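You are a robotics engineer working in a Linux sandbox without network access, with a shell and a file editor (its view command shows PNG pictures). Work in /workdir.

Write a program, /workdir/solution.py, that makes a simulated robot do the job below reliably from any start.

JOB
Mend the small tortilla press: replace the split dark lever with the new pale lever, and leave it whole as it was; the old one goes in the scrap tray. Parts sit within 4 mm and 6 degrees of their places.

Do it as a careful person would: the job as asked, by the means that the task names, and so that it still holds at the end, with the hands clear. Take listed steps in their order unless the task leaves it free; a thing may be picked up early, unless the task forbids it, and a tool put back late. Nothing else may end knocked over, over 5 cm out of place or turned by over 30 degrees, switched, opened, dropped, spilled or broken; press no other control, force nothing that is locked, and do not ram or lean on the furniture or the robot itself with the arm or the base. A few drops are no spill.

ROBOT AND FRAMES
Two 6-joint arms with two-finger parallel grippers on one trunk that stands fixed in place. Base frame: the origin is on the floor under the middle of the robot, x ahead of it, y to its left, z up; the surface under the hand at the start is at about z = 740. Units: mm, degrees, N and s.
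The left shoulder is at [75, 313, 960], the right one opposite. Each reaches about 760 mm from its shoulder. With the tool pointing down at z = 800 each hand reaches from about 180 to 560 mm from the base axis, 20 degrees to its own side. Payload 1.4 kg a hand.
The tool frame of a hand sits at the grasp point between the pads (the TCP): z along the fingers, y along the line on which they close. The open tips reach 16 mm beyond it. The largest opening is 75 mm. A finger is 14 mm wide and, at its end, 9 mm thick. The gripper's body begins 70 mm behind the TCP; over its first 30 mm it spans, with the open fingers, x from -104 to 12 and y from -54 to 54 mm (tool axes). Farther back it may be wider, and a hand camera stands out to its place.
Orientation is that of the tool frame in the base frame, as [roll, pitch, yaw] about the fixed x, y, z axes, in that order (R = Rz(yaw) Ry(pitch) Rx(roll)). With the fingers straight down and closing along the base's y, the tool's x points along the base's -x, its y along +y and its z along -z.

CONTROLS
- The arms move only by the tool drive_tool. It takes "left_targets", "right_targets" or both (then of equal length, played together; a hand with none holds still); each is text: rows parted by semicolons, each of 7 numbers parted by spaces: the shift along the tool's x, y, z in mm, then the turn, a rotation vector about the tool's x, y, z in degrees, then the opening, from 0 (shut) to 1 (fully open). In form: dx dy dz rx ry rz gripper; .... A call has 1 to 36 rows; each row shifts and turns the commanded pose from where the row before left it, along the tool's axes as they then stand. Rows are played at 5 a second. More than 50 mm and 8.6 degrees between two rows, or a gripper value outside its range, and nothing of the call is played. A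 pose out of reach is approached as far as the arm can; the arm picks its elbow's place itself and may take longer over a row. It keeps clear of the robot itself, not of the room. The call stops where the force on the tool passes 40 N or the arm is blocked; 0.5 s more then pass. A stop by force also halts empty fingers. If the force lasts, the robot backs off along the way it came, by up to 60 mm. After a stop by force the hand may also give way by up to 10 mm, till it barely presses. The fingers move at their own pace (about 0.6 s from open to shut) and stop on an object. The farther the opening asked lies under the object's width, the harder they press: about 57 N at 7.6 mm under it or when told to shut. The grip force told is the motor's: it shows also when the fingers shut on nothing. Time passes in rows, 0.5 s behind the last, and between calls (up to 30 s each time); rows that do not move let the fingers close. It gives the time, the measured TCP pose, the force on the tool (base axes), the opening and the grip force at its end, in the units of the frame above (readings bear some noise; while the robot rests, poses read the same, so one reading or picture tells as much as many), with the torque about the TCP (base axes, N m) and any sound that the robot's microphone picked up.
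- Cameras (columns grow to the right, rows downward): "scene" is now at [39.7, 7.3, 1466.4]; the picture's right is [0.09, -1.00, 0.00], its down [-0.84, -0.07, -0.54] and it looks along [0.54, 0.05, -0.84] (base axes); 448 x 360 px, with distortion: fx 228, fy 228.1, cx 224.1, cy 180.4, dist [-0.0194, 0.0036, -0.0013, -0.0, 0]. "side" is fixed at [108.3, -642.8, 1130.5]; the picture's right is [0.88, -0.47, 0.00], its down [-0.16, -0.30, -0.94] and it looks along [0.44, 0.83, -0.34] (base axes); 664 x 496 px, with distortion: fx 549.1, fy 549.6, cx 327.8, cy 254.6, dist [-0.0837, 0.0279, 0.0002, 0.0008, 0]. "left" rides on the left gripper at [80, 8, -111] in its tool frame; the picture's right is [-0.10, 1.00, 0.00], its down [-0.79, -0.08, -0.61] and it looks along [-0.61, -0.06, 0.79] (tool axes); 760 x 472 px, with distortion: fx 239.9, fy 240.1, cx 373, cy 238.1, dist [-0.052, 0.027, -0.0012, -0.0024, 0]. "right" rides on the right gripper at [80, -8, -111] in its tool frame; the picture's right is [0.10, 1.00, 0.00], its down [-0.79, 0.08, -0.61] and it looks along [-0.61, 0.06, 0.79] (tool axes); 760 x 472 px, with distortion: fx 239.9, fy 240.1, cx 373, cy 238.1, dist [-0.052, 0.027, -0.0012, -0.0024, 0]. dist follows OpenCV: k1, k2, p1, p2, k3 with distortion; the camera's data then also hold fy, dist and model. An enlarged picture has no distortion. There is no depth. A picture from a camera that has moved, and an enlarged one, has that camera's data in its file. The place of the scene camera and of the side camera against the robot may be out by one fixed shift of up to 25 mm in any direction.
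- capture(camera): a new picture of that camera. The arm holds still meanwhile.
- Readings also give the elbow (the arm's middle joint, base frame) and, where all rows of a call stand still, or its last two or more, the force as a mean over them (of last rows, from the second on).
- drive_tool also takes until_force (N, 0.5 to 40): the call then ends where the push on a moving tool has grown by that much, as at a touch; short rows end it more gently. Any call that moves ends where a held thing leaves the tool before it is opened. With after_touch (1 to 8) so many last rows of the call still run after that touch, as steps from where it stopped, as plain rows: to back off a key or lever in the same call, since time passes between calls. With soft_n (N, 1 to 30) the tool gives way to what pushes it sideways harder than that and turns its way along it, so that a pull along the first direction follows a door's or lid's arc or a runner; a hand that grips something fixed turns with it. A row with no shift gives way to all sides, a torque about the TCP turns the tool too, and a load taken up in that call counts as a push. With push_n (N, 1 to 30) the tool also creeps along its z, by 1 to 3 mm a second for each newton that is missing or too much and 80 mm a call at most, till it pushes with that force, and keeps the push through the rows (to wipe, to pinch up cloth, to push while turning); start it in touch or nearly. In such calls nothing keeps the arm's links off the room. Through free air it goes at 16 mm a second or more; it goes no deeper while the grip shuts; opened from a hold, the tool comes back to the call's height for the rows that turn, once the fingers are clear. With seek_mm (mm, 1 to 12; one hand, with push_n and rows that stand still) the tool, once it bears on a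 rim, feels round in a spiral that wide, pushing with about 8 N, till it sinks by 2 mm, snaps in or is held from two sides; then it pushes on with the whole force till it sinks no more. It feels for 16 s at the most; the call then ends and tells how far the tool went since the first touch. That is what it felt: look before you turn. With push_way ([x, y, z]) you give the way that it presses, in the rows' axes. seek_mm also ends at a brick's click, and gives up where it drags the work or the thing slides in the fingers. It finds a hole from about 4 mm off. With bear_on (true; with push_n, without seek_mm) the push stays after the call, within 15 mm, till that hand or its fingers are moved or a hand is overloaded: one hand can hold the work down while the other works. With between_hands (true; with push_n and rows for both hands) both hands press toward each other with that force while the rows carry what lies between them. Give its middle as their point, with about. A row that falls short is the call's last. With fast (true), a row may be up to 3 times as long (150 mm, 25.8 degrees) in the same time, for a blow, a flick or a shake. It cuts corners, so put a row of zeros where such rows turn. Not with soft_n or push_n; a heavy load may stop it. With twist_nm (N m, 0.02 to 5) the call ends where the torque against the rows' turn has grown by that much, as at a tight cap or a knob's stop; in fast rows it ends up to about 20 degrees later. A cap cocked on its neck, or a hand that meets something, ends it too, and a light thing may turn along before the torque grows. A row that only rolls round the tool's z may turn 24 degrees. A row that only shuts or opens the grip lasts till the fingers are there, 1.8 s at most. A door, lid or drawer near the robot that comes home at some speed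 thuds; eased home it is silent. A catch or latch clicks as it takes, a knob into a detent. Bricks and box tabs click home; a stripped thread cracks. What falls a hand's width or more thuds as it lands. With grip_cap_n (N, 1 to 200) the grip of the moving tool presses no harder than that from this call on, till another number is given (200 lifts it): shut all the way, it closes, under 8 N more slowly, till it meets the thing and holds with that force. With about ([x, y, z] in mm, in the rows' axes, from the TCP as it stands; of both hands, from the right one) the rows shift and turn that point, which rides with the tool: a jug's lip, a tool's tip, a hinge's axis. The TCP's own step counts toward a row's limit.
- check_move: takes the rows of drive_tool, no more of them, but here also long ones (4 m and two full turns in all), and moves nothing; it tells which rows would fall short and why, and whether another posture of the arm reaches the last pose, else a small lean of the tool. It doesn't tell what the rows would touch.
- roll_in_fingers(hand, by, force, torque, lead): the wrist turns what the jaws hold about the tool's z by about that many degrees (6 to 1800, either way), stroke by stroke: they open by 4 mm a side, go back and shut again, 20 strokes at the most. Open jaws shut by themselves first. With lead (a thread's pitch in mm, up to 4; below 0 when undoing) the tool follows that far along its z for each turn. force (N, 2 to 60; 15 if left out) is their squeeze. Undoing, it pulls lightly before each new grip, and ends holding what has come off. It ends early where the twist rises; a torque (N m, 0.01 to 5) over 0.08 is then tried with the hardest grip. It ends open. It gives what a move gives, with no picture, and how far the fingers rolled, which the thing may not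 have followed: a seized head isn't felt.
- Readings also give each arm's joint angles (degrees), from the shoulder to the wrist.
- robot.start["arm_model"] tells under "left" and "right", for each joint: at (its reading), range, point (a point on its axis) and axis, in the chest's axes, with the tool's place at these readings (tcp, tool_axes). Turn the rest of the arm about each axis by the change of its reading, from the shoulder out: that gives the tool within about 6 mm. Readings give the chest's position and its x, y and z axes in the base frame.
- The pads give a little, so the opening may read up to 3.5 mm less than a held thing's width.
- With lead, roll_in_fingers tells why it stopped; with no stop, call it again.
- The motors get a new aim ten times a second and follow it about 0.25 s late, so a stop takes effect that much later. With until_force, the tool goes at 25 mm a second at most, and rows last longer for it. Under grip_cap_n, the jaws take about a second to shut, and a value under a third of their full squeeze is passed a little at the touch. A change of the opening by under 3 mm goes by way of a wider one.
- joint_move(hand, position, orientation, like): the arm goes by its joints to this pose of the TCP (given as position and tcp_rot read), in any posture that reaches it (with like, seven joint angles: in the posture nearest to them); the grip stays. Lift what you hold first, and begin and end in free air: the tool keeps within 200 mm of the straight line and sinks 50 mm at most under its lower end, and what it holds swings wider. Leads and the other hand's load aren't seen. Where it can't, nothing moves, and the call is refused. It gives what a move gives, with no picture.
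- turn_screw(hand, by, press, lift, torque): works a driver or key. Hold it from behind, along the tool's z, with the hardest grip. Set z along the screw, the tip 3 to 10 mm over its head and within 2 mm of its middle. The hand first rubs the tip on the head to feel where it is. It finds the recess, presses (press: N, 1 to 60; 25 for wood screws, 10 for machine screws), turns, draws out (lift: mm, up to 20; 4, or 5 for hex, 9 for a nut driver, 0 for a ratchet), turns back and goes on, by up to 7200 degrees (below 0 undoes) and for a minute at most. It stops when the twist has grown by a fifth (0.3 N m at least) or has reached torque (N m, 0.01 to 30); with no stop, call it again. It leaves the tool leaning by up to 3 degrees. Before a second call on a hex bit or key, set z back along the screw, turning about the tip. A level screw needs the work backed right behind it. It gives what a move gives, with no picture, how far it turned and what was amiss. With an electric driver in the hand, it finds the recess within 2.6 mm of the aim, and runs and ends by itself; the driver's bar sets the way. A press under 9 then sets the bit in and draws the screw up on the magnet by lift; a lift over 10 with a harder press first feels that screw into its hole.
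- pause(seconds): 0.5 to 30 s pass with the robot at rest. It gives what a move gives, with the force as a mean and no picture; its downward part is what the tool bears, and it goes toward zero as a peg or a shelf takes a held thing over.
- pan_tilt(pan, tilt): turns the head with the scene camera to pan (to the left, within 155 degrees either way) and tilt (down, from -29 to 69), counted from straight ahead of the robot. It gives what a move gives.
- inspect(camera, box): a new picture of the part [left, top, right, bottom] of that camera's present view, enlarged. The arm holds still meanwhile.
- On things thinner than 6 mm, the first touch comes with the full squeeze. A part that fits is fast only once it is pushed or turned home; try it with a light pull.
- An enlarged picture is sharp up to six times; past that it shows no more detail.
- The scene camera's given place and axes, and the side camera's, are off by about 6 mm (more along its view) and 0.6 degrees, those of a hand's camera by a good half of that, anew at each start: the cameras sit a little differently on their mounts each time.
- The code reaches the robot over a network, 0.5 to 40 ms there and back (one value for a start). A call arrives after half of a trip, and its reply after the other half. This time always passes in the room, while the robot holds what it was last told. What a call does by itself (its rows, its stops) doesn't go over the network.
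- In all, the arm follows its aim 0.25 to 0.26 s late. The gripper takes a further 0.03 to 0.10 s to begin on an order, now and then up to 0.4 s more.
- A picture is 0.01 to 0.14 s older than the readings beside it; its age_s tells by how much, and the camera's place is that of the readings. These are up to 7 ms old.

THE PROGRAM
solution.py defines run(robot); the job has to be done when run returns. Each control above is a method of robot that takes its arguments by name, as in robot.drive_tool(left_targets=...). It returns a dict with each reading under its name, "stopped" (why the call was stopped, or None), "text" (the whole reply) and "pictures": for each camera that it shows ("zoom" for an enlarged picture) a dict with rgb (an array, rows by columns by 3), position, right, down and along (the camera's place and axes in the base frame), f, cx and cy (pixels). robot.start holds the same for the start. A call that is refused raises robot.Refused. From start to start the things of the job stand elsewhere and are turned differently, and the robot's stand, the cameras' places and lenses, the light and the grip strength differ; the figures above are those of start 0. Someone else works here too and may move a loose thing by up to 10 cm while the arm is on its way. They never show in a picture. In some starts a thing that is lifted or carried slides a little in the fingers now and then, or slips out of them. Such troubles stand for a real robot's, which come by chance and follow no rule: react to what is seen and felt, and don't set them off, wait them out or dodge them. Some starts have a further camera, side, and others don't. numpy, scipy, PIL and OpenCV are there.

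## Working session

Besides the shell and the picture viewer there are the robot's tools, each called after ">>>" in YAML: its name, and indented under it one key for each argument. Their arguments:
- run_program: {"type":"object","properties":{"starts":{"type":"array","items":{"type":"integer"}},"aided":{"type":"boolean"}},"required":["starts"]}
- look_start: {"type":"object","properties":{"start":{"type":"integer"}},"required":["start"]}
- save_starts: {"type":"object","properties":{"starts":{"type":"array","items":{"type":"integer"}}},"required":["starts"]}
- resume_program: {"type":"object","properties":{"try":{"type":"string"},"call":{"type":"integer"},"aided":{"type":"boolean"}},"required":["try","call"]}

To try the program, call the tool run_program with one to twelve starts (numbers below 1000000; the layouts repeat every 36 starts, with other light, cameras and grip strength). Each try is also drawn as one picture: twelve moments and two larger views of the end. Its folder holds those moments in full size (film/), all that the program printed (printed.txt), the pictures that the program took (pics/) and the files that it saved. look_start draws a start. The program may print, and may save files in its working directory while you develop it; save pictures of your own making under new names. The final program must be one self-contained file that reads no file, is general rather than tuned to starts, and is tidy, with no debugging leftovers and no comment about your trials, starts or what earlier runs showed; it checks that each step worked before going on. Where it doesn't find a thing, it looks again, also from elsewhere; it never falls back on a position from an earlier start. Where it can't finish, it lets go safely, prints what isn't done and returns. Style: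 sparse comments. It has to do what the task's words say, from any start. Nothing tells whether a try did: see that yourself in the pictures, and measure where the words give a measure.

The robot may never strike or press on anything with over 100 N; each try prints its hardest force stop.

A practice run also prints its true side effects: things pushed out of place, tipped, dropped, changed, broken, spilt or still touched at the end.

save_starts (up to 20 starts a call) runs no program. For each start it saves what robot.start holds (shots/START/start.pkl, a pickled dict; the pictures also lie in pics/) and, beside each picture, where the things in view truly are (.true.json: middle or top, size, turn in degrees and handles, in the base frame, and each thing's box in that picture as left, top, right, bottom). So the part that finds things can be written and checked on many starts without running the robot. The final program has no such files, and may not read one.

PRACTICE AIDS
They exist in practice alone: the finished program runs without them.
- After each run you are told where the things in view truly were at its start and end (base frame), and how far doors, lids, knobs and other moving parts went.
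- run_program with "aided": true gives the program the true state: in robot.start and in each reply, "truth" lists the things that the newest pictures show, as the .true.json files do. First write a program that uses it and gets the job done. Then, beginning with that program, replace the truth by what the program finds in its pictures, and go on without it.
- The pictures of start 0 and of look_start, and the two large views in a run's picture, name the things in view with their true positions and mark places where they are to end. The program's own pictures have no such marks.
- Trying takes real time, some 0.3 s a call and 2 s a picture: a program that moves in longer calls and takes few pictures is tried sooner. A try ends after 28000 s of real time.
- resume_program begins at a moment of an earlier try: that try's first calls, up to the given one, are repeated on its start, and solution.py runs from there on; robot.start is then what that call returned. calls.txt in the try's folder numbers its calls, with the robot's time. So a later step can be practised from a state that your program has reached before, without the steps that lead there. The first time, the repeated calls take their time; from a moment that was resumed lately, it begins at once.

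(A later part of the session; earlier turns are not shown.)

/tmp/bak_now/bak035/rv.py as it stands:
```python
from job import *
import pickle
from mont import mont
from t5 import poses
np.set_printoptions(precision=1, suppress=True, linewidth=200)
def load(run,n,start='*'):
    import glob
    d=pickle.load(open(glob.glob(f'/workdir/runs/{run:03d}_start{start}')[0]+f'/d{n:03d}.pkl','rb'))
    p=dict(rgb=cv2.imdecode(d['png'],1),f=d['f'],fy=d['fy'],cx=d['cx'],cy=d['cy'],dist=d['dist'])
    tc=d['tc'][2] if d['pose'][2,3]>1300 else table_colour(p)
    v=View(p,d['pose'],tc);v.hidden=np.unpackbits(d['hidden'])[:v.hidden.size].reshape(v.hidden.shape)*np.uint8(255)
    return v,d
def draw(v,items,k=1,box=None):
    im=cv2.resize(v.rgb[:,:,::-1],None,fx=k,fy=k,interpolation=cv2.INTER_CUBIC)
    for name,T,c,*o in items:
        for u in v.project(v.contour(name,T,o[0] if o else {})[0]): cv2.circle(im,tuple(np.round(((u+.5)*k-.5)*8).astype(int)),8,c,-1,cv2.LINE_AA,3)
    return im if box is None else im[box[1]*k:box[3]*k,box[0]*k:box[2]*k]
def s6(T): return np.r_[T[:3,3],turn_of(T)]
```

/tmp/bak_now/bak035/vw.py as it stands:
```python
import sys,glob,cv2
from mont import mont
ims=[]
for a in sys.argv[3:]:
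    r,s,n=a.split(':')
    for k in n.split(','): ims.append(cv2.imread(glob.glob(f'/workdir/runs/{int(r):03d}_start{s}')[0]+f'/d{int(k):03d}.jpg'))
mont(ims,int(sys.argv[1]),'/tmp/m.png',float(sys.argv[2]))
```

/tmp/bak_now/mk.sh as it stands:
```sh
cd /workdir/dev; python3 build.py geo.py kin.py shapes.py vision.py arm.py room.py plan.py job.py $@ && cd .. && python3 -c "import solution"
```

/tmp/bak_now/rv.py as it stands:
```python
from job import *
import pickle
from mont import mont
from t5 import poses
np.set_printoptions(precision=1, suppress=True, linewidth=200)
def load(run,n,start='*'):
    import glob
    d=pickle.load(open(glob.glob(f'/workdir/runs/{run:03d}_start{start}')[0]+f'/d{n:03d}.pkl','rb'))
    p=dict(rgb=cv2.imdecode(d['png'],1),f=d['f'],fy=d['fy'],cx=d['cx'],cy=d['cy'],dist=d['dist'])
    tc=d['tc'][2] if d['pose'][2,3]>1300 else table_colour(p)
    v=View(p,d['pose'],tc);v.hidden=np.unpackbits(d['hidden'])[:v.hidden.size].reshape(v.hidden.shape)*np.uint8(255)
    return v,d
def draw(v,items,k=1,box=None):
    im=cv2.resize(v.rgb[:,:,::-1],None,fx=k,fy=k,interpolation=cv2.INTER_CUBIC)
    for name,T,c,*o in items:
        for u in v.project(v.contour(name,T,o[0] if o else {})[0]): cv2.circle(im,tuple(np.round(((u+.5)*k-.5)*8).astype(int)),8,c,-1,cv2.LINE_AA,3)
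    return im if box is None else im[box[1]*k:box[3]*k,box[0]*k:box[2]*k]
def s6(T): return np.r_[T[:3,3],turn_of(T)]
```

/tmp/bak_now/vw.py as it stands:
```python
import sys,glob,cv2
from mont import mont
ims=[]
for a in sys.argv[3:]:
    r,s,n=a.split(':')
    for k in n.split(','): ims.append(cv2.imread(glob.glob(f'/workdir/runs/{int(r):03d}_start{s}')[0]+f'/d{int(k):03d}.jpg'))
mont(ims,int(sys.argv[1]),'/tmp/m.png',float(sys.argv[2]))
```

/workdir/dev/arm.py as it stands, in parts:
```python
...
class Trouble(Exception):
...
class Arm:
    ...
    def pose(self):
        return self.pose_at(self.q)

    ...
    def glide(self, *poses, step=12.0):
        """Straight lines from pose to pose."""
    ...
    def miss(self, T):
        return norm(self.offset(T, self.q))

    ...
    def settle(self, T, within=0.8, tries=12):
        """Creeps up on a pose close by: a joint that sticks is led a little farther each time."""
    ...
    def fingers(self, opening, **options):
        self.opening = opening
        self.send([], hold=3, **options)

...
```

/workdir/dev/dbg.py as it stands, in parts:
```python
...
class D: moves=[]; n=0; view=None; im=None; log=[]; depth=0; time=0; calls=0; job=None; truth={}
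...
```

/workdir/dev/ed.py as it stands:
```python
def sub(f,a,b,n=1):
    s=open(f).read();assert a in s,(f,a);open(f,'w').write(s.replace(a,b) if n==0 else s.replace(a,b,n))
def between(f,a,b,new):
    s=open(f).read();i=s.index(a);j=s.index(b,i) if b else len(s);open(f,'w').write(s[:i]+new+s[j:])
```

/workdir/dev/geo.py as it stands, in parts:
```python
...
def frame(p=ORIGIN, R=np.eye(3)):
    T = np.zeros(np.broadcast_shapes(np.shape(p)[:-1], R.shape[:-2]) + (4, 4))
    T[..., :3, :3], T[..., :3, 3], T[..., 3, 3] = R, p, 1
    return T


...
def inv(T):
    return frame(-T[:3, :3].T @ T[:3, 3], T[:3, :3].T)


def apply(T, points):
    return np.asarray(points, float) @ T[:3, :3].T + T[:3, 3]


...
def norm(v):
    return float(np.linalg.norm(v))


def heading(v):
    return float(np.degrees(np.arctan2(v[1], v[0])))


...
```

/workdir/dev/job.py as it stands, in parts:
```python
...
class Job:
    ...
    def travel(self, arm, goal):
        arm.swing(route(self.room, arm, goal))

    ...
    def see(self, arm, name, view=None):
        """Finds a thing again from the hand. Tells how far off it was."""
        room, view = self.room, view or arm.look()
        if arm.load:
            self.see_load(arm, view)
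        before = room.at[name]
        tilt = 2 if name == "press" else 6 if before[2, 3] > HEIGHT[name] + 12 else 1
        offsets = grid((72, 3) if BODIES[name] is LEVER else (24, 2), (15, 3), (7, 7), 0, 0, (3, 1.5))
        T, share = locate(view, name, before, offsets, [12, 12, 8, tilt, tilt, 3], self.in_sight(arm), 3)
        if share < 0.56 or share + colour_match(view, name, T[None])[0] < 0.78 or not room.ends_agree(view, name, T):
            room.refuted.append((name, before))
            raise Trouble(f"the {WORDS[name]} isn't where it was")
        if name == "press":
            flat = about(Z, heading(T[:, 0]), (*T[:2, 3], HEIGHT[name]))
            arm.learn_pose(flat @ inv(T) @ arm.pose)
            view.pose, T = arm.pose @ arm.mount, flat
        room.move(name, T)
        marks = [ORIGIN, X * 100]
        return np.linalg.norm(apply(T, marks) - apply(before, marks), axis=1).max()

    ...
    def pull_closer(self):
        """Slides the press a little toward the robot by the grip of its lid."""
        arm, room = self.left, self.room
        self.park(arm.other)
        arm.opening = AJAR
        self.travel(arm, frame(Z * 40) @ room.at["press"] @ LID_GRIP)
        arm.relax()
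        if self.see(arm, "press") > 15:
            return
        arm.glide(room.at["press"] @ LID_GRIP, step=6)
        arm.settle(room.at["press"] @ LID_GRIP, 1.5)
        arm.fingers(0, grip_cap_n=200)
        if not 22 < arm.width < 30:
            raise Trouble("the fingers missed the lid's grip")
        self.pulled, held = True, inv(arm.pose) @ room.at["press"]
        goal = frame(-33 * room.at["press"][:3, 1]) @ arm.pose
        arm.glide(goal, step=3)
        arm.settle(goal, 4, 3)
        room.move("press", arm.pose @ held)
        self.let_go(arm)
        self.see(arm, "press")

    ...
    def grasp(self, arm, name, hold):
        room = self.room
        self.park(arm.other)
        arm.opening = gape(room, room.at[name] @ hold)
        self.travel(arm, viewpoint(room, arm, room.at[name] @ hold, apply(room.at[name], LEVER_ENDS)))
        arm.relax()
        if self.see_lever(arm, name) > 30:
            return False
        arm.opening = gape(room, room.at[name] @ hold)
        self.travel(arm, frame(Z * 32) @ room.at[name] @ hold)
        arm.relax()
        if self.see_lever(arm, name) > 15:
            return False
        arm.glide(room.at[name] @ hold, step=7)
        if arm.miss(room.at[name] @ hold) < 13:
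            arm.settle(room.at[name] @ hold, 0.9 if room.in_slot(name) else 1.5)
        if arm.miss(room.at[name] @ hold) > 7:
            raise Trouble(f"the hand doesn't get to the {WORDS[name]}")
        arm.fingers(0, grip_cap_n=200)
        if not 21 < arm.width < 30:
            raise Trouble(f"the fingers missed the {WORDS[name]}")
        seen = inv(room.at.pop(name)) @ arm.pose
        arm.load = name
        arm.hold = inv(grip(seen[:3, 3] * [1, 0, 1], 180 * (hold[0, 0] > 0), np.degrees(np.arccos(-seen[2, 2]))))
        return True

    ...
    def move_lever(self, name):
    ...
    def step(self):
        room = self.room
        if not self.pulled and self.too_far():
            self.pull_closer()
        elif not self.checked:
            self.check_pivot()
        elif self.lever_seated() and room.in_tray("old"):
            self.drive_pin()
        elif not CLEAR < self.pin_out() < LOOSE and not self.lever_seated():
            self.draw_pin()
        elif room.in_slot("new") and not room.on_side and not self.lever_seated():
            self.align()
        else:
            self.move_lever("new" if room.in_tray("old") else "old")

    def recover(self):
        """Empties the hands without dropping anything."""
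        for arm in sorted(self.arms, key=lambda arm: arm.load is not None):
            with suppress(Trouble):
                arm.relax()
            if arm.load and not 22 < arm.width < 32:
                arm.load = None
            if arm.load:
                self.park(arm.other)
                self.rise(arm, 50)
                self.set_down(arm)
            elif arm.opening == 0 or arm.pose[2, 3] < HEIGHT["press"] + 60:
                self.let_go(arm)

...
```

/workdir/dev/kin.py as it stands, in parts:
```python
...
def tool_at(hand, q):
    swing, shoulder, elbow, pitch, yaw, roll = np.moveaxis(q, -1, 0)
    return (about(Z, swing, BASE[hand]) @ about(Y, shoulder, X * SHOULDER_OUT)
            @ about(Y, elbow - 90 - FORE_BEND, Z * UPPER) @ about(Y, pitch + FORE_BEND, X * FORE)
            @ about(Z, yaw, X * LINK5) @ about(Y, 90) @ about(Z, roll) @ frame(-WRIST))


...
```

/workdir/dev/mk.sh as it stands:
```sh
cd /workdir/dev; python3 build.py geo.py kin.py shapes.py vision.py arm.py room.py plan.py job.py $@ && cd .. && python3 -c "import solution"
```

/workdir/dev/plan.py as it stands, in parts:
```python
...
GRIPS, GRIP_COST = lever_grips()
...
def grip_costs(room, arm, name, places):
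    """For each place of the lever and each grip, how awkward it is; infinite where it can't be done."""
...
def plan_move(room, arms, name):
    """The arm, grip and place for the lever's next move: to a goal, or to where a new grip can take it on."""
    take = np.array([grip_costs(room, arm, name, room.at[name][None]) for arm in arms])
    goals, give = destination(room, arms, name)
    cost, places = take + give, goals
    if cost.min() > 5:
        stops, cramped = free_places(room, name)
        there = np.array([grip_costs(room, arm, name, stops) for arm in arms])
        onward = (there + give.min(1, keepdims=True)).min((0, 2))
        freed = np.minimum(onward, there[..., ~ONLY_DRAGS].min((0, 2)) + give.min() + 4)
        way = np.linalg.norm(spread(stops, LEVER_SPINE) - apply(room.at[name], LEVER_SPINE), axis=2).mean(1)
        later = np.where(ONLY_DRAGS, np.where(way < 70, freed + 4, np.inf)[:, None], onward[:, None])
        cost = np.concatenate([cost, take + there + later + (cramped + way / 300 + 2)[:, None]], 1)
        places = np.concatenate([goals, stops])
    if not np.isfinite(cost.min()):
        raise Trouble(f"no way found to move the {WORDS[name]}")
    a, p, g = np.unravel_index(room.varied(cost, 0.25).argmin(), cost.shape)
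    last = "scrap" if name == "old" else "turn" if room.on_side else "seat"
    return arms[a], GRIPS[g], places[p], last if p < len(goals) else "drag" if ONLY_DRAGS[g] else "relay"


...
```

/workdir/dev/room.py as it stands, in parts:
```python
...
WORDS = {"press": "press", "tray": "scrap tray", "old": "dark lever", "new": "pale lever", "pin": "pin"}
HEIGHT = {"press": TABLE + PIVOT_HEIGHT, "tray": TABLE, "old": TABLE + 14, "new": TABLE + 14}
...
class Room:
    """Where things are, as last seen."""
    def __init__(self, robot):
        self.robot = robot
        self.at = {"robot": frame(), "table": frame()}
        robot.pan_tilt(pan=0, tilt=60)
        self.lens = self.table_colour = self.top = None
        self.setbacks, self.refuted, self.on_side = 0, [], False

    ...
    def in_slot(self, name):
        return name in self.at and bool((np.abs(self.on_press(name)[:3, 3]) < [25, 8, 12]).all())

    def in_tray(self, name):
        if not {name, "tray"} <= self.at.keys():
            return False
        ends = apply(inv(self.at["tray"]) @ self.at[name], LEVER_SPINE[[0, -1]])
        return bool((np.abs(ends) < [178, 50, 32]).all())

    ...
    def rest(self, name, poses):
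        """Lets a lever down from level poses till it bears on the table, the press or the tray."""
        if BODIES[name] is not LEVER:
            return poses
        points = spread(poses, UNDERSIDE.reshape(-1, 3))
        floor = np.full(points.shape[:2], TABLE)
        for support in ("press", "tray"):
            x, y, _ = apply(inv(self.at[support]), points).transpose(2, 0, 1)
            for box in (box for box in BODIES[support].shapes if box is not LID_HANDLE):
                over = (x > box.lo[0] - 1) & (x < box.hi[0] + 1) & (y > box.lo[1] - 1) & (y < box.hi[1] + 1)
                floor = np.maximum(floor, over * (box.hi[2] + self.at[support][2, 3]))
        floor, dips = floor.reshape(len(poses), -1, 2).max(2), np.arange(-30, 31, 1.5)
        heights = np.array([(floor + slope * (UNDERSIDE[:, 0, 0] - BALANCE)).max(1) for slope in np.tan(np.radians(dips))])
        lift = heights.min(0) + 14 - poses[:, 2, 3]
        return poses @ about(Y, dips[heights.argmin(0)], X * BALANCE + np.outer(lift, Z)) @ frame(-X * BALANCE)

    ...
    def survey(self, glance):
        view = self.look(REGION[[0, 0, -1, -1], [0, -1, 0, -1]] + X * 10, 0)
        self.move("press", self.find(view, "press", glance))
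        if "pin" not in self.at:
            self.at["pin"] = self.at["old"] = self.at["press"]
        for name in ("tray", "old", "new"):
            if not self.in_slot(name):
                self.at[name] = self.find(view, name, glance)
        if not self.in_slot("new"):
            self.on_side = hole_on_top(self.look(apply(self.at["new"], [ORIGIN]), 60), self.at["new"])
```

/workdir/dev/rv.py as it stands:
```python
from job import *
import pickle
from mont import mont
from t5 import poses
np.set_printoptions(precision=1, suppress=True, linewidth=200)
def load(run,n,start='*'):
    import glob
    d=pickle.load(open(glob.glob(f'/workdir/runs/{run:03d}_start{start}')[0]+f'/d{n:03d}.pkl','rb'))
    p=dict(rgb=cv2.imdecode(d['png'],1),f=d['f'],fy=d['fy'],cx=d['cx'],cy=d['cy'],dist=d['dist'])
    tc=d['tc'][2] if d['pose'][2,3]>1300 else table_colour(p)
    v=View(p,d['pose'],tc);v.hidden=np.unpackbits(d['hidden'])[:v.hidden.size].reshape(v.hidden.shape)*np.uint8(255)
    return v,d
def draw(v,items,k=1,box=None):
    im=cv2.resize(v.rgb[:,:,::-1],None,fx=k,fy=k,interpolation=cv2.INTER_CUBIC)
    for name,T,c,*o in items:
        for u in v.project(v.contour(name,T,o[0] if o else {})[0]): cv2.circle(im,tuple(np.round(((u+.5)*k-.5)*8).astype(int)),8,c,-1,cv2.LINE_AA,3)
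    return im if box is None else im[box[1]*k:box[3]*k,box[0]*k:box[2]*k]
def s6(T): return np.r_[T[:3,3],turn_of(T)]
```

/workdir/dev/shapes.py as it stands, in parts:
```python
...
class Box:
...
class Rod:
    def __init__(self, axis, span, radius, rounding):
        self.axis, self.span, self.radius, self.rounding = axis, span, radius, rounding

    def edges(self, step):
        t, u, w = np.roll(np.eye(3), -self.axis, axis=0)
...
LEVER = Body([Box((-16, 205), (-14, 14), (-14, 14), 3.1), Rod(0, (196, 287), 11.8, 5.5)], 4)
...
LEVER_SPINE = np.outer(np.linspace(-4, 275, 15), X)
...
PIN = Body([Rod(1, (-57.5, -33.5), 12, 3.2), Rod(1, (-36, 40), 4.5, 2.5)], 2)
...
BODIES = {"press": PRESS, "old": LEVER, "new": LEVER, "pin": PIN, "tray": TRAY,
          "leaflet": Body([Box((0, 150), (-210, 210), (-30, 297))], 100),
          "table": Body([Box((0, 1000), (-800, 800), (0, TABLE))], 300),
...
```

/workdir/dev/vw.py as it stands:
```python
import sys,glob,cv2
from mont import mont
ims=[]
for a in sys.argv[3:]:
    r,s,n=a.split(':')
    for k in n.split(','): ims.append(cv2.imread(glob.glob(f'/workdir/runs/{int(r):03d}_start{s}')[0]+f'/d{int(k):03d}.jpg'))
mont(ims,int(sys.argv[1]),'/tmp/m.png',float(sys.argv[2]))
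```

View /tmp/m.png

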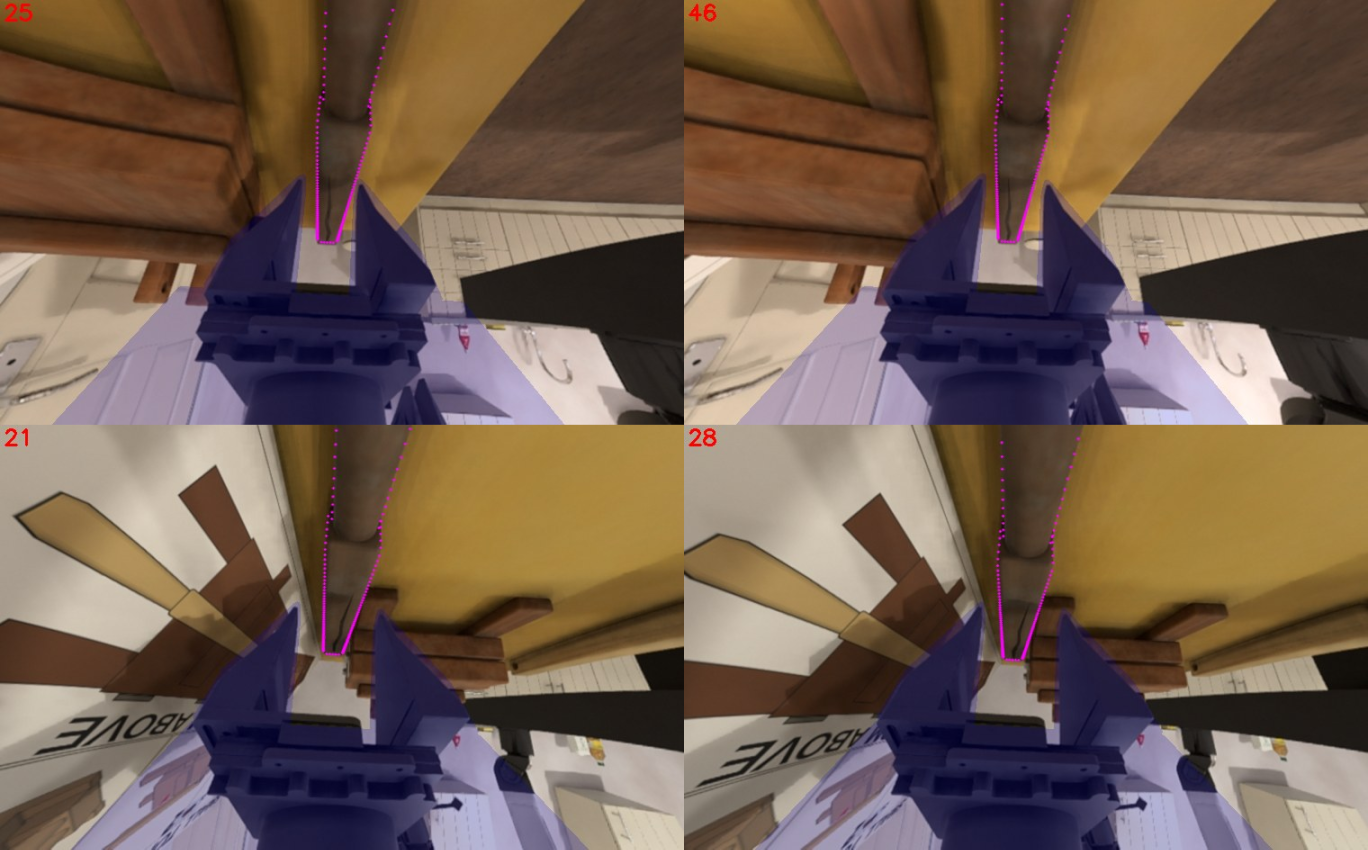

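```bash
cd /workdir/dev; cat kin.py; cat > t37.py <<'E'
from job import *
import pickle,sys,glob
np.set_printoptions(precision=2, suppress=True, linewidth=200)
M=pickle.load(open(glob.glob(f'/workdir/runs/{int(sys.argv[1]):03d}_start{sys.argv[2]}')[0]+'/moves.pkl','rb'))
for m in M:
    if float(sys.argv[3])<=m['t']<=float(sys.argv[4]):
        print(round(m['t']),m['hand'][0],len(m['aims']),'w%.0f'%m['w'],tool_at(m['hand'],m['q1'])[:3,3].round(1),'q',m['q1'].round(1),'lag',(m['aims'][-1]-m['q1']) if len(m['aims']) else '')
E
python3 t37.py 38 91 175 197; python3 t37.py 38 91 241 256
```

```text
from geo import *


# ---------------------------------------------------------------- arm geometry

BASE = {"left": np.array([60.0, 300.0, 960.0]), "right": np.array([60.0, -300.0, 960.0])}
WRIST = np.array([-44.0, 0.0, -166.3])
UPPER, FORE, FORE_BEND, LINK5, SHOULDER_OUT = 264.0, 252.24, 13.76, 74.0, 20.0
LOW = np.array([-145.0, -88.0, 16.0, -88.0, -88.0, -118.0])
HIGH = np.array([145.0, 118.0, 175.0, 88.0, 88.0, 118.0])


def wrist_angles(swing, T):
    """Dip of the wrist link, wrist yaw and roll, in radians."""
    c, s = np.cos(swing)[..., None], np.sin(swing)[..., None]
    ahead, aside = c * T[..., 0, :3] + s * T[..., 1, :3], c * T[..., 1, :3] - s * T[..., 0, :3]
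    return (np.arctan2(-T[..., 2, 2], ahead[..., 2]), np.arcsin(np.clip(aside[..., 2], -1, 1)),
            np.arctan2(aside[..., 0], aside[..., 1]))


def joints(hand, T):
    """Swing, shoulder, elbow, wrist pitch, wrist yaw and roll for tool poses; NaN out of reach."""
    w = T[..., :3, :3] @ WRIST + T[..., :3, 3] - BASE[hand]
    swing = np.arctan2(w[..., 1], w[..., 0])
    dip, yaw, roll = wrist_angles(swing, T)
    out, up = np.hypot(w[..., 0], w[..., 1]) - SHOULDER_OUT - LINK5 * np.cos(dip), w[..., 2] + LINK5 * np.sin(dip)
    cos_bend = (out * out + up * up - UPPER ** 2 - FORE ** 2) / (2 * UPPER * FORE)
    bend = np.arccos(np.where(np.abs(cos_bend) < 1.005, np.clip(cos_bend, -1, 1), np.nan))
    shoulder = np.arctan2(out, up) - np.arctan2(FORE * np.sin(bend), UPPER + FORE * cos_bend)
    elbow = bend + np.radians(FORE_BEND)
    return wrap(np.degrees(np.stack([swing, shoulder, elbow, dip + np.pi / 2 - shoulder - elbow, yaw, roll], -1)))


def tool_at(hand, q):
    swing, shoulder, elbow, pitch, yaw, roll = np.moveaxis(q, -1, 0)
    return (about(Z, swing, BASE[hand]) @ about(Y, shoulder, X * SHOULDER_OUT)
            @ about(Y, elbow - 90 - FORE_BEND, Z * UPPER) @ about(Y, pitch + FORE_BEND, X * FORE)
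            @ about(Z, yaw, X * LINK5) @ about(Y, 90) @ about(Z, roll) @ frame(-WRIST))


def grip(at, toward, pitch=0.0):
    """Tool pose with the fingers down and their webs toward a heading, then leaned to point that way."""
    return frame(at, turn(Z * toward) @ turn(-Y * pitch) @ np.diag([-1.0, 1.0, -1.0]))
176 r 8 w55 [555.1 -98.5 792.9] q [ 16.4  69.1  40.2  63.6  32.3 -70. ] lag [ 0.48  1.79  0.81 -0.62  1.43 -1.35]
177 r 1 w55 [555.  -98.5 792.7] q [ 16.4  69.1  40.2  63.6  32.3 -70. ] lag [ 0.18  0.04  0.06 -0.03  0.11 -0.07]
181 r 5 w55 [554.3 -96.9 768.2] q [ 16.5  71.2  41.7  60.5  32.4 -70.7] lag [ 0.68  2.65  1.04 -1.74  1.39 -1.08]
182 r 2 w54 [553.9 -94.9 766.1] q [ 16.5  71.7  41.3  60.5  33.2 -70.7] lag [ 0.18  3.31  0.48 -2.38  1.46 -1.28]
184 r 2 w54 [553.9 -94.8 765.8] q [ 16.5  71.2  42.3  59.7  33.2 -70.7] lag [ 0.03  0.54  1.42 -2.77  0.1  -0.07]
185 r 2 w54 [553.7 -94.8 765.5] q [ 16.5  70.8  43.3  58.9  33.2 -70.7] lag [-0.08  0.36  2.11 -3.01  0.07  0.  ]
186 r 2 w54 [553.8 -94.7 765.7] q [ 16.5  70.9  43.   59.1  33.2 -70.7] lag [-0.05  2.48  0.3  -3.01  0.08  0.05]
187 r 2 w54 [554.5 -94.2 765.6] q [ 16.5  71.2  42.5  59.3  33.3 -70.7] lag [-0.05  3.03  0.48 -3.03  0.02 -0.01]
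188 r 2 w54 [554.3 -94.2 765.5] q [ 16.5  72.   40.9  60.6  33.4 -70.9] lag [-0.14  3.04  1.52 -1.23  0.08 -1.  ]
189 r 2 w54 [553.8 -94.3 765.7] q [ 16.5  71.4  42.   59.9  33.4 -70.9] lag [-0.1   0.64  1.87 -1.81 -1.24 -0.07]
190 r 2 w54 [553.6 -94.4 765.7] q [ 16.5  71.4  42.1  59.9  33.4 -70.9] lag [-0.09 -0.02  3.35 -3.17 -1.46  0.06]
192 r 2 w54 [553.6 -94.4 765.1] q [ 16.5  70.7  43.7  58.6  33.4 -70.8] lag [-0.14  0.63  2.39 -2.71 -1.69 -0.05]
193 r 2 w54 [554.4 -94.1 765.3] q [ 16.5  71.   43.   58.9  33.4 -70.8] lag [-0.15  2.69  0.7  -3.31 -1.88  0.07]
194 r 2 w54 [554.3 -94.2 765.2] q [ 16.5  71.3  42.4  59.4  33.4 -70.8] lag [-0.15  3.14  0.55 -0.45 -2.08  0.06]
195 r 2 w54 [553.8 -94.7 764.8] q [ 16.5  70.3  44.6  57.8  33.4 -70.8] lag [-0.1   1.11  0.67 -1.14 -2.3   0.06]
196 r 1 w54 [554.6 -95.1 765.7] q [ 16.4  70.4  44.2  58.   33.4 -70.8] lag [-0.1  -0.17  0.47 -0.29 -0.11  0.01]
196 l 1 w54 [257.6 480.4 977.6] q [ 42.9  -8.7 112.8  57.2  -0.2  -2.4] lag [ 0.18  0.19 -0.43  0.12  0.11 -0.06]
242 r 14 w54 [ 550.2 -102.1  785.4] q [ 16.1  69.3  41.6  63.5  32.4 -70.2] lag [ 0.63  1.1   1.91 -1.33  1.61  0.97]
242 r 1 w54 [ 551.3 -101.8  785.2] q [ 16.1  69.8  40.5  64.   32.4 -70.2] lag [ 0.18 -0.5   1.13 -0.55  0.11  0.07]
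245 r 4 w55 [548.8 -99.8 754.9] q [ 16.4  73.3  40.5  61.7  32.4 -70.8] lag [ 0.82  1.26  1.4  -2.5   0.1  -0.98]
246 r 2 w55 [551.5 -95.4 754.8] q [ 16.8  73.2  40.8  60.4  32.4 -70.8] lag [ 0.89  0.18 -2.26 -1.45  0.08 -0.07]
248 r 2 w55 [551.8 -95.2 755.6] q [ 16.8  73.4  40.1  60.9  32.4 -70.5] lag [ 0.18 -0.32 -2.38  1.07  0.11  0.62]
249 r 2 w55 [552.5 -95.  757.6] q [ 16.8  73.9  38.6  62.   32.4 -70.6] lag [ 0.06 -0.45 -1.58  0.35  0.07 -0.92]
249 r 1 w55 [551.7 -95.2 757. ] q [ 16.8  73.5  39.5  61.5  32.4 -70.6] lag [-0.02  0.44 -0.96  0.54  0.1  -0.1 ]
251 r 0 w28 [551.9 -95.2 757.4] q [ 16.8  73.5  39.4  61.6  32.4 -70.6] lag 
253 r 9 w28 [549.8 -95.8 787.1] q [ 16.8  71.6  36.5  67.   32.4 -70.6] lag [-0.   -2.51 -3.37  2.47  0.    0.  ]
254 r 2 w28 [553.1 -94.9 794.6] q [ 16.8  72.7  32.6  69.4  32.4 -70.5] lag [-0.08 -1.14 -1.15  1.38 -0.04 -0.04]
255 r 1 w28 [552.2 -95.2 793.5] q [ 16.8  72.6  33.   69.3  32.4 -70.5] lag [ 0.01  0.14 -0.46  0.15 -0.11  0.07]
```

```bash
cd /workdir/dev; python3 t37.py 38 96 221 233; python3 t37.py 38 96 360 368; cat > t38.py <<'E'
from rv import *
for s,n in ((91,21),(96,25)):
    v,d=load(38,n,s)
    print({k:(T[:3,3].round(),round(heading(T[:,0]),1)) for k,T in d['at'].items()})
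    print({k:(t['centre'],t['yaw'],t.get('size')) for k,t in d['truth'].items()})
E
python3 t38.py; python3 vw.py 2 1 38:96:39,38
```

```text
222 r 6 w38 [389.7 173.3 794. ] q [ 52.8  66.1  46.5  42.8  15.7 -31. ] lag [ 0.35  1.13  1.8  -1.55  1.28  0.75]
223 r 1 w38 [389.5 173.1 793.1] q [ 52.8  66.1  46.7  42.6  15.7 -31. ] lag [ 0.18  0.06 -0.25  0.12  0.11  0.07]
226 r 5 w38 [389.2 176.9 771.9] q [ 53.1  67.9  48.2  38.7  15.8 -30.9] lag [ 0.53  2.24  1.05 -1.81  1.24  0.1 ]
227 r 2 w38 [388.9 178.1 769.9] q [ 53.1  67.7  49.3  37.3  16.1 -30.9] lag [ 0.18  0.32  1.89 -2.47  1.82  0.07]
228 r 2 w38 [386.8 179.1 769.5] q [ 53.1  67.7  49.5  37.1  16.9 -30.9] lag [ 0.06  2.12 -0.12  0.12  1.62 -0.02]
229 r 2 w38 [387.3 178.9 769.7] q [ 53.   67.7  49.5  37.2  16.9 -30.9] lag [-0.1   2.77  0.11 -0.07 -0.93 -0.03]
230 r 2 w38 [387.6 178.6 769.6] q [ 53.   67.7  49.4  37.3  16.9 -30.9] lag [-0.13  3.18  0.03 -0.05 -0.04 -0.01]
232 r 2 w38 [387.6 178.5 769.9] q [ 53.   67.7  49.3  37.4  16.9 -30.9] lag [-0.18  3.21  0.05 -0.13  0.07 -0.07]
233 r 2 w38 [387.8 178.8 770. ] q [ 53.   67.7  49.3  37.3  16.9 -30.9] lag [-0.15  3.29 -0.06 -1.16 -0.04  0.02]
362 r 12 w46 [395.2 166.2 795.2] q [ 51.7  64.3  50.   40.7  17.  -32.5] lag [ 0.34  2.01  0.48 -0.86 -1.27  0.97]
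362 r 1 w46 [395.2 166.3 795.6] q [ 51.7  64.4  49.8  40.9  17.  -32.5] lag [ 0.18 -0.01  0.3  -0.25 -0.11  0.07]
367 r 5 w45 [395.9 169.4 780.9] q [ 52.1  65.9  50.2  38.5  15.9 -31.6] lag [ 0.35  3.79  0.95 -2.43 -0.5   0.51]
368 l 1 w54 [233.3 496.4 981.7] q [ 47.8 -12.1 115.1  56.1   0.2   3.6] lag [ 0.09 -0.03 -0.2   0.   -0.11 -0.07]
{'robot': (array([-5., -3.,  2.]), 0.0), 'table': (array([0., 0., 0.]), 0.0), 'leaflet': (array([589., -65., 740.]), 2.5), 'press': (array([419., 183., 838.]), -83.9), 'pin': (array([364., 177., 834.]), -83.9), 'tray': (array([ 360., -304.,  740.]), -179.5), 'new': (array([213.,  90., 754.]), -74.4), 'old': (array([544.,  60., 754.]), -87.6)}Traceback (most recent call last):
  File "/workdir/dev/t38.py", line 5, in <module>
    print({k:(t['centre'],t['yaw'],t.get('size')) for k,t in d['truth'].items()})
              ~^^^^^^^^^^
KeyError: 'centre'
```

View /workdir/runs/038_start96/film/07_327s.png

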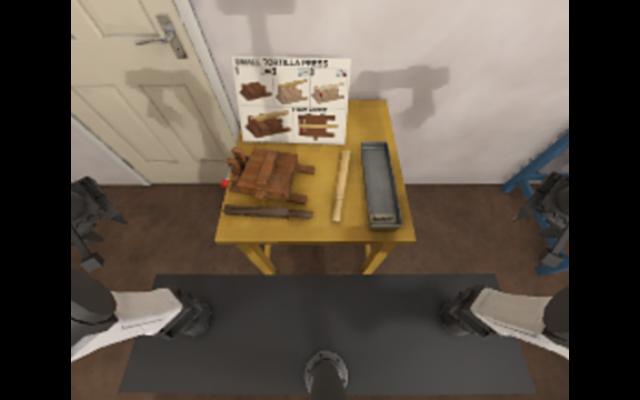

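```bash
cd /workdir/dev; cat > /tmp/p.py <<'E'
from ed import *
sub('shapes.py','''        self.axis, self.span, self.radius, self.rounding = axis, span, radius, rounding
''','''        self.axis, self.span, self.radius, self.rounding = axis, span, radius, rounding
        self.lo, self.hi = np.insert([[-radius, radius]] * 2, axis, span, 0).T
''')
sub('shapes.py','Box((0, 150), (-210, 210), (-30, 297))','Box((-5, 150), (-210, 210), (-30, 297))')
sub('room.py','''till it bears on the table, the press or the tray."""''','''till it bears on the table or on what stands there."""''')
sub('room.py','''        for support in ("press", "tray"):
''','''        on_pale = name == "old" and self.at["new"][2, 3] < HEIGHT["new"] + 5
        for support in ["press", "tray"] + ["new"] * int(on_pale):
''')
sub('room.py','for name in ("tray", "old", "new"):\n            if not','for name in ("tray", "new", "old"):\n            if not')
sub('room.py','self.setbacks, self.refuted, self.on_side = 0, [], False','self.setbacks, self.refuted, self.balked = 0, [], []\n        self.on_side = self.fallen = False')
sub('plan.py','''    take = np.array([grip_costs(room, arm, name, room.at[name][None]) for arm in arms])
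''','''    take = np.array([grip_costs(room, arm, name, room.at[name][None]) for arm in arms])
    for spot in room.balked:
        take += 3 * (np.linalg.norm((room.at[name] @ GRIPS)[:, :3, 3] - spot, axis=1) < 25)
''')
between('job.py','        arm.glide(room.at[name] @ hold, step=7)\n','        arm.fingers(0, grip_cap_n=200)\n        if not 21','''        goal = room.at[name] @ hold
        arm.settle(frame(Z * 30) @ goal, (arm.opening - 28) / 4, 5)
        arm.glide(goal, step=7)
        if arm.miss(goal) < 13:
            arm.settle(goal, 0.9 if room.in_slot(name) else 1.5)
        if arm.miss(goal) > 7:
            room.balked.append(goal[:3, 3])
            raise Trouble(f"the hand doesn't get to the {WORDS[name]}")
''')
sub('job.py','6 if before[2, 3] > HEIGHT[name] + 12 else 1','6 if apply(before, LEVER_SPINE)[:, 2].max() > HEIGHT[name] + 12 else 1')
sub('job.py','''            self.move_lever("new" if room.in_tray("old") else "old")
''','''            scrapped, room.fallen = room.in_tray("old") and not room.fallen, False
            self.move_lever("new" if scrapped else "old")
''')
sub('job.py','''                arm.load = None
            if arm.load:
                self.park''','''                self.room.fallen, arm.load = arm.load == "old", None
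            if arm.load:
                self.park''')
E
python3 /tmp/p.py; cat ed.py; grep -n "goal = room.at\[name\] @ hold" -B3 -A12 job.py; python3 -c "
from shapes import *
print(LEVER.shapes[1].lo,LEVER.shapes[1].hi,PIN.shapes[0].lo)"
```

```text
def sub(f,a,b,n=1):
    s=open(f).read();assert a in s,(f,a);open(f,'w').write(s.replace(a,b) if n==0 else s.replace(a,b,n))
def between(f,a,b,new):
    s=open(f).read();i=s.index(a);j=s.index(b,i) if b else len(s);open(f,'w').write(s[:i]+new+s[j:])Traceback (most recent call last):
  File "/tmp/p.py", line 1, in <module>
    from ed import *
ModuleNotFoundError: No module named 'ed'
Traceback (most recent call last):
  File "<string>", line 3, in <module>
    print(LEVER.shapes[1].lo,LEVER.shapes[1].hi,PIN.shapes[0].lo)
          ^^^^^^^^^^^^^^^^^^
AttributeError: 'Rod' object has no attribute 'lo'
```

```bash
cd /workdir/dev; cat vision.py
```

```text
from shapes import *


# ---------------------------------------------------------------- pictures

FINGER_OUTLINE = np.array([[-29.7, 0, -18], [-18.5, 0, 0], [-10.3, 0, 10], [-4.4, 0, 16], [8.2, 0, 16],
                           [5, 3.8, 15], [6, 4.9, 4], [7, 6, -8], [7, 10.3, -20], [7, 14.8, -30]])
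FINGER_HULL = np.vstack([FINGER_OUTLINE, [[-60, 0, -50], [8, 22, -45], [8, 23, -68], [8, 0, -68]]])
PALM_HULL = np.array([[x, y, z] for x, z in ((-30, -50), (8, -70), (5, -110), (-15, -170)) for y in (-50, 50)])

# Colours as log(red / green), log(green / blue) and log(green), each less the table's.
COLOURS = {"table": (0, -0.04, -0.25), "new": (-0.07, -0.41, 0.1), "old": (-0.02, -0.52, -0.65),
           "press": (0.15, -0.35, -0.6), "tray": (-0.23, -0.74, -0.4), "pin": (0.8, -0.58, -0.85),
           "leaflet": (-0.2, -0.7, 0.45)}
COLOUR_SPREAD = np.array([0.07, 0.1, 0.35], np.float32)


def camera_pose(picture):
    u, _, v = np.linalg.svd(np.column_stack([picture["right"], picture["down"], picture["along"]]))
    return frame(picture["position"], u @ v)


def colour_of(rgb, dark=3):
    red, green, blue = cv2.split(np.log(cv2.GaussianBlur(rgb.astype(np.float32), (0, 0), 0.8) + dark))
    return np.dstack([red - green, green - blue, green])


def table_colour(picture):
    colour = colour_of(picture["rgb"])
    yellow = colour[..., 1] - np.abs(colour[..., 0] - 0.28)
    return np.median(colour[yellow >= 0.75 * np.percentile(yellow, 98)], axis=0)


class Lens:
    def __init__(self, picture, pose):
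        self.pose, self.dist = pose, picture.get("dist")
        self.focus = np.array([picture["f"], picture.get("fy", picture["f"])])
        self.centre = np.array([picture["cx"], picture["cy"]])
        self.size = np.array(picture["rgb"].shape[1::-1])

    def project(self, points):
        local = apply(inv(self.pose), points)
        q = np.clip(local[..., :2] / np.maximum(local[..., 2:], 1), -4, 4)
        if self.dist is not None:
            k1, k2, p1, p2, _ = self.dist
            x, y = q[..., 0], q[..., 1]
            r2 = np.minimum(x * x + y * y, 4)
            k = 1 + k1 * r2 + k2 * r2 * r2
            q = np.stack([x * k + 2 * p1 * x * y + p2 * (r2 + 2 * x * x),
                          y * k + 2 * p2 * x * y + p1 * (r2 + 2 * y * y)], -1)
        return q * self.focus + self.centre

    def scale(self, point):
        return self.focus[0] / max(apply(inv(self.pose), point)[2], 30)

    def box(self, points, margin):
        """The part of the picture to enlarge so that it shows the points."""
        pixels = np.clip(self.project(points), 0, self.size)
        pad = margin * self.scale(np.mean(points, 0))
        lo, hi = pixels.min(0) - pad, pixels.max(0) + pad
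        half = self.size / 2 * np.clip(((hi - lo) / self.size).max(), 1 / 6, 0.95)
        middle = np.clip((lo + hi) / 2, half, self.size - half)
        return [int(round(v)) for v in (*(middle - half), *(middle + half))]


class View(Lens):
    def __init__(self, picture, pose, table):
        super().__init__(picture, pose)
        self.rgb = picture["rgb"]
        self.tones = colour_of(self.rgb, 12) * np.float32([1, 0.7, 0.35])
        colour = colour_of(self.rgb) - table
        odds = {name: (1 + (((colour - np.float32(c)) / COLOUR_SPREAD) ** 2).sum(2) / 6) ** -5
                for name, c in COLOURS.items()}
        total = sum(odds.values()) + 1e-4
        self.odds = {name: np.float32(o / total) for name, o in odds.items()}
        self.hidden = np.zeros(self.rgb.shape[:2], np.uint8)

    def sample(self, image, pixels):
        at = pixels.reshape(len(pixels), -1, 2).astype(np.float32)
        got = [cv2.remap(image, at[i:i + 30000], None, cv2.INTER_LINEAR, borderMode=cv2.BORDER_REPLICATE)
               for i in range(0, len(at), 30000)]
        return np.concatenate(got).reshape(pixels.shape[:-1] + image.shape[2:])

    def shows(self, pixels):
        return ((pixels > 3) & (pixels < self.size - 4)).all(-1) & (self.sample(self.hidden, pixels) == 0)

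    def odds_at(self, name, points):
        pixels = self.project(points)
        return self.sample(self.odds[name], pixels) * self.shows(pixels)

    def hide(self, points, margin=1):
        corners = cv2.convexHull(self.project(points).astype(np.int32))
        cv2.fillConvexPoly(self.hidden, corners, 255)
        cv2.polylines(self.hidden, [corners], True, 255, margin)

    def hide_behind(self, edge):
        """Hides what lies behind a ledge that runs along y."""
        ahead, _, up = edge - self.pose[:3, 3]
        if ahead > 0:
            rays = (np.dstack(np.meshgrid(*map(np.arange, self.size))) - self.centre) / self.focus
            normal = np.array([-up, 0, ahead]) @ self.pose[:3, :3]
            self.hidden[rays @ normal[:2] < -normal[2]] = 255

    def hide_gripper(self, tool, width):
        for hull in [(FINGER_HULL + Y * width / 2) * [1, side, 1] for side in (-1, 1)] + [PALM_HULL]:
            self.hide(apply(tool, hull), int(self.focus[0] * 0.025) + 1)

    def across(self, points, tangents, outward=None):
        pixels = self.project(points)
        normals = unit(self.project(points + 0.3 * tangents) - pixels)[:, ::-1] * [1, -1]
        if outward is not None:
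            normals *= np.sign(((self.project(points + 0.3 * outward) - pixels) * normals).sum(1, keepdims=True))
        return pixels, normals

    def edge_near(self, pixels, normals, reach, name=None):
        """Offset along each normal to the clearest edge close by, and that edge's contrast."""
        k = np.arange(-reach - 1, reach + 2)
        line = pixels[:, None] + k[None, :, None] * normals[:, None]
        side = (normals[:, ::-1] * [1, -1])[:, None]
        profile = sum(self.sample(self.tones, line + s * side) for s in (-1.5, 0, 1.5)) / 3
        slope, k = np.linalg.norm(profile[:, 2:] - profile[:, :-2], axis=2), k[1:-1]
        peak = (slope[:, 1:-1] >= slope[:, 2:]) & (slope[:, 1:-1] >= slope[:, :-2])
        merit = slope[:, 1:-1] * peak * np.exp(-0.8 * (k[1:-1] / reach) ** 2)
        if name:
            inner, outer = (self.sample(self.odds[name], line[:, 2:-2] + s * normals[:, None]) for s in (-3, 3))
            merit *= (0.15 + inner) * (1.3 - outer)
        rows, best = np.arange(len(pixels)), merit.argmax(1) + 1
        before, top, after = (slope[rows, best + i] for i in (-1, 0, 1))
        fine = np.clip(0.5 * (before - after) / (before - 2 * top + after - 1e-9), -1, 1)
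        return k[best] + fine, top * (merit.max(1) > 0)

    def contour(self, name, T, others):
        eye = self.pose[:3, 3]
        p, t, n = BODIES[name].outline(apply(inv(T), eye))
        p, t, n = apply(T, p), t @ T[:3, :3].T, n @ T[:3, :3].T
        keep = self.shows(self.project(p)) if len(p) else np.zeros(0, bool)
        for other, at in others.items():
            if other != name:
                keep &= ~BODIES[other].hides(apply(inv(at), eye), apply(inv(at), p + 0.5 * n))
        return p[keep], t[keep], n[keep]


def nudge(T, centre, x):
    return T @ frame(centre + x[..., :3], turn(x[..., 3:])) @ frame(-centre)


def solve_step(J, offsets, contrast, reach, prior, so_far):
    step = np.zeros(J.shape[1])
    for _ in range(5):
        weight = np.clip(contrast / 0.08, 0, 1) / (1 + ((offsets - J @ step) / (0.3 * reach)) ** 2) ** 2
        step = np.linalg.solve(J.T @ (J * weight[:, None]) + np.diag(prior + 0.02 * reach),
                               J.T @ (weight * offsets) - prior * so_far)
    return step


def fair_weights(view, T, points, tangents):
    """Lets a long body's cross edges count nearly as much as its sides, as far as they are large in the picture."""
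    size = np.minimum(np.linalg.norm(view.project(points + tangents) - view.project(points), axis=1), 1.5)
    size /= np.percentile(size, 90) + 1e-9
    lengthwise = np.abs(tangents @ T[:3, 0]) > 0.9
    weights = size * np.where(lengthwise, 0.6 / max(size @ lengthwise, 8), 0.4 / max(size @ ~lengthwise, 12))
    return weights / weights.sum()


def refine(view, name, T, doubt, others, reaches=(6, 4, 2.5, 1.5, 1, 1), centre=None):
    """Fits a thing's contours to the picture's edges. doubt: mm and degrees along its own axes.

    Gives the pose and the share of its contour that lies on edges."""
    centre = BODIES[name].middle if centre is None else centre
    x, share = np.zeros(6), 0.0
    for reach in reaches:
        now = nudge(T, centre, x)
        p, t, n = view.contour(name, now, others)
        if len(p) < 12:
            return T, 0.0
        scale = view.scale(p.mean(0))
        reach = int(np.clip(round(reach * scale), 3, 40))
        pixels, normals = view.across(p, t, n)
        offsets, contrast = view.edge_near(pixels, normals, reach, name)
        moved = view.project(spread(nudge(T, centre, x + 0.01 * np.eye(6)), apply(inv(now), p)))
        J = ((moved - pixels) * normals).sum(2).T / 0.01
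        step = solve_step(J, offsets, contrast, reach, (12 + scale ** 2) / np.maximum(doubt, 1e-3) ** 2, x)
        x += step
        on_edge = np.clip(contrast / 0.05, 0, 1) * np.exp(-((offsets - J @ step) / (1 + 0.3 * scale)) ** 2)
        share = on_edge @ fair_weights(view, now, p, t)
    return nudge(T, centre, x), float(share)


def best_apart(score, points, apart, count):
    found = []
    for _ in range(count):
        found.append(score.argmax())
        score = np.where(np.linalg.norm(points - points[found[-1]], axis=2).mean(1) < apart, -9, score)
    return found


def stray(name, T, poses):
    """A small cost for lying away from T, which decides where the picture doesn't."""
    corners = BODIES[name].corners
    way = np.linalg.norm(spread(poses, corners) - apply(T, corners), axis=2).mean(1)
    return np.minimum(way / 120, 0.04) + way / 700


def sweep(view, name, T, poses, others, count):
    """The few among poses near T whose contours best follow the picture's edges and colours."""
    p, t, n = view.contour(name, T, others)
    if len(p) < 12:
        return [T]
    p, t, n = (a[::1 + len(p) // 160] for a in (p, t, n))
    _, normals = view.across(p, t, n)
    blur = max(1.0, 1.2 * view.scale(p.mean(0)))
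    soft = cv2.GaussianBlur(np.dstack([view.tones, view.odds[name]]), (0, 0), blur)
    moved = spread(poses, apply(inv(T), p))
    pixels = view.project(moved)
    step = view.sample(soft, pixels - 1.5 * blur * normals) - view.sample(soft, pixels + 1.5 * blur * normals)
    fit = np.minimum(np.linalg.norm(step[..., :3], axis=2) / 0.15, 1) + 1.5 * step[..., 3]
    score = np.where(view.shows(pixels), fit, 0.6) @ fair_weights(view, T, p, t) - 2 * stray(name, T, poses)
    return poses[best_apart(score, moved, 6, count)]


def grid(*spans):
    """All offsets with x, y, z, roll, pitch, yaw each within (limit, step), or 0."""
    axes = [np.arange(-(s[0] // s[1]), s[0] // s[1] + 1) * s[1] if s else [0.0] for s in spans]
    return np.stack(np.meshgrid(*axes), -1).reshape(-1, 6).astype(float)


def colour_match(view, name, poses, least=0.4):
    """How well the thing, at each pose, covers its colour and stands out. At least that share must be in view."""
    body, means = BODIES[name], []
    for points in (body.inside, *body.around):
        pixels = view.project(spread(poses, points))
        seen = view.shows(pixels)
        if means and body is LEVER and len(poses) < 9:
            seen &= ~np.array([body.hides(apply(inv(T), view.pose[:3, 3]), points) for T in poses])
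        means.append((view.sample(view.odds[name], pixels) * seen).sum(1) / np.maximum(seen.sum(1), least * len(points)))
    return means[0] - 0.4 * np.mean(means[1:], 0) - 0.3 * np.max(means[1:], 0)


def locate(view, name, T, offsets, doubt, others, count=2, centre=None):
    centre = BODIES[name].middle if centre is None else centre
    starts = sweep(view, name, T, nudge(T, centre, offsets), others, count)
    poses, shares = map(np.array, zip(*(refine(view, name, start, doubt, others, centre=centre) for start in [T, *starts])))
    best = np.argmax(shares + colour_match(view, name, poses) - stray(name, T, poses))
    return poses[best], shares[best]


def search(view, name, spots, rest, count):
    """Likely poses of a thing whose middle is on one of the spots."""
    body = BODIES[name]
    likely = view.odds_at(name, spots[:, None] + np.array([ORIGIN, X, -X, Y, -Y]) * np.ptp(body.corners[:, 1]) / 4).mean(1)
    spots = spots[np.argsort(-likely)[:int(np.clip((likely > 0.33).sum(), 1, 900))]]
    poses = (about(Z, np.arange(0, 360, 6.0), spots[:, None]) @ frame(-body.middle)).reshape(-1, 4, 4)
    parts = [rest(name, part) for part in np.array_split(poses, 10)]
    poses, score = np.concatenate(parts), np.concatenate([colour_match(view, name, part, 0.7) for part in parts])
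    return poses[best_apart(score, spread(poses, body.corners), 25, count)]


def hole_on_top(view, T):
    """Whether the pale lever lies on its side, with its hole showing as a dark spot in the upper face."""
    cross = np.array([X, Y, -X, -Y])
    spots = grid((16, 1), (5, 1), 0, 0, 0, 0)[:, None, :3] + Z * 14 + np.vstack([2 * cross, 9 * cross])
    pixels = view.project(apply(T, spots))
    light = view.sample(view.tones, pixels)[..., 2]
    return bool(((light[:, 4:].min(1) - light[:, :4].mean(1)) * view.shows(pixels).all(1)).max() > 0.13)


def mount_error(view, width):
    """How far a hand camera sits from its nominal mount, from the outline of the fingers it sees."""
    corners = [(FINGER_OUTLINE + Y * width / 2) * [1, side, 1] for side in (-1, 1)]
    p = np.vstack([c[:-1] + u * np.diff(c, axis=0) for c in corners for u in (0.15, 0.4, 0.6, 0.85)])
    t = np.vstack([unit(np.diff(c, axis=0)) for c in corners for _ in range(4)])
    scale, fits = view.scale(ORIGIN), []
    for x in grid((8, 4), (6, 3), (5, 5), 0, 0, 0)[:, :3]:
        for reach in (4, 3, 2, 1.2, 0.8, 0.8):
            reach = max(3, round(reach * scale))
            pixels, normals = view.across(p - x, t)
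            offsets, contrast = view.edge_near(pixels, normals, reach)
            J = ((view.project(p - x - 0.01 * np.eye(3)[:, None]) - pixels) * normals).sum(2).T / 0.01
            x = x + solve_step(J, offsets, contrast, reach, np.full(3, 0.02), x)
        fits.append((x, np.mean(np.clip(contrast / 0.05, 0, 1) * np.exp(-(offsets / (0.6 + 0.2 * scale)) ** 2))))
    return max(fits, key=lambda fit: fit[1])
```

```bash
cd /workdir/dev; PYTHONPATH=. python3 /tmp/p.py; grep -n "goal = room.at\[name\] @ hold" -B3 -A10 job.py; python3 -c "
from shapes import *
print(LEVER.shapes[1].lo,LEVER.shapes[1].hi,PIN.shapes[0].lo)"
cat > e13.py <<'E'
from dbg import *
# forced: head misses the lever once (glance), and a drop just above the tray
_hunt2=Room.hunt
def _h(self,view,name,*a):
    if view.pose[2,3]>1300 and name in ('new','tray') and D.__dict__.get('miss'+name,0)<1 and (name=='new' or D.time>60):
        setattr(D,'miss'+name,1);raise Trouble('forced miss')
    return _hunt2(self,view,name,*a)
Room.hunt=_h
_lay=Job.lay
def _l(self,arm,place):
    if arm.load=='old' and not D.__dict__.get('dropped') and norm((inv(self.room.at['tray'])@place@frame(LEVER.middle))[:2,3])<20:
        D.dropped=1
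        self.travel(arm, frame(Z * 60+Y*10) @ place @ inv(arm.hold))
        print('DROP over tray');arm.fingers(45);raise Trouble('drop')
    return _lay(self,arm,place)
Job.lay=_l
E
sh mk.sh dbg.py e13.py
```

```text
301-        arm.relax()
302-        if self.see_lever(arm, name) > 15:
303-            return False
304:        goal = room.at[name] @ hold
305-        arm.settle(frame(Z * 30) @ goal, (arm.opening - 28) / 4, 5)
306-        arm.glide(goal, step=7)
307-        if arm.miss(goal) < 13:
308-            arm.settle(goal, 0.9 if room.in_slot(name) else 1.5)
309-        if arm.miss(goal) > 7:
310-            room.balked.append(goal[:3, 3])
311-            raise Trouble(f"the hand doesn't get to the {WORDS[name]}")
312-        arm.fingers(0, grip_cap_n=200)
313-        if not 21 < arm.width < 30:
314-            raise Trouble(f"the fingers missed the {WORDS[name]}")
[196.  -11.8 -11.8] [287.   11.8  11.8] [-12 -57 -12]
```

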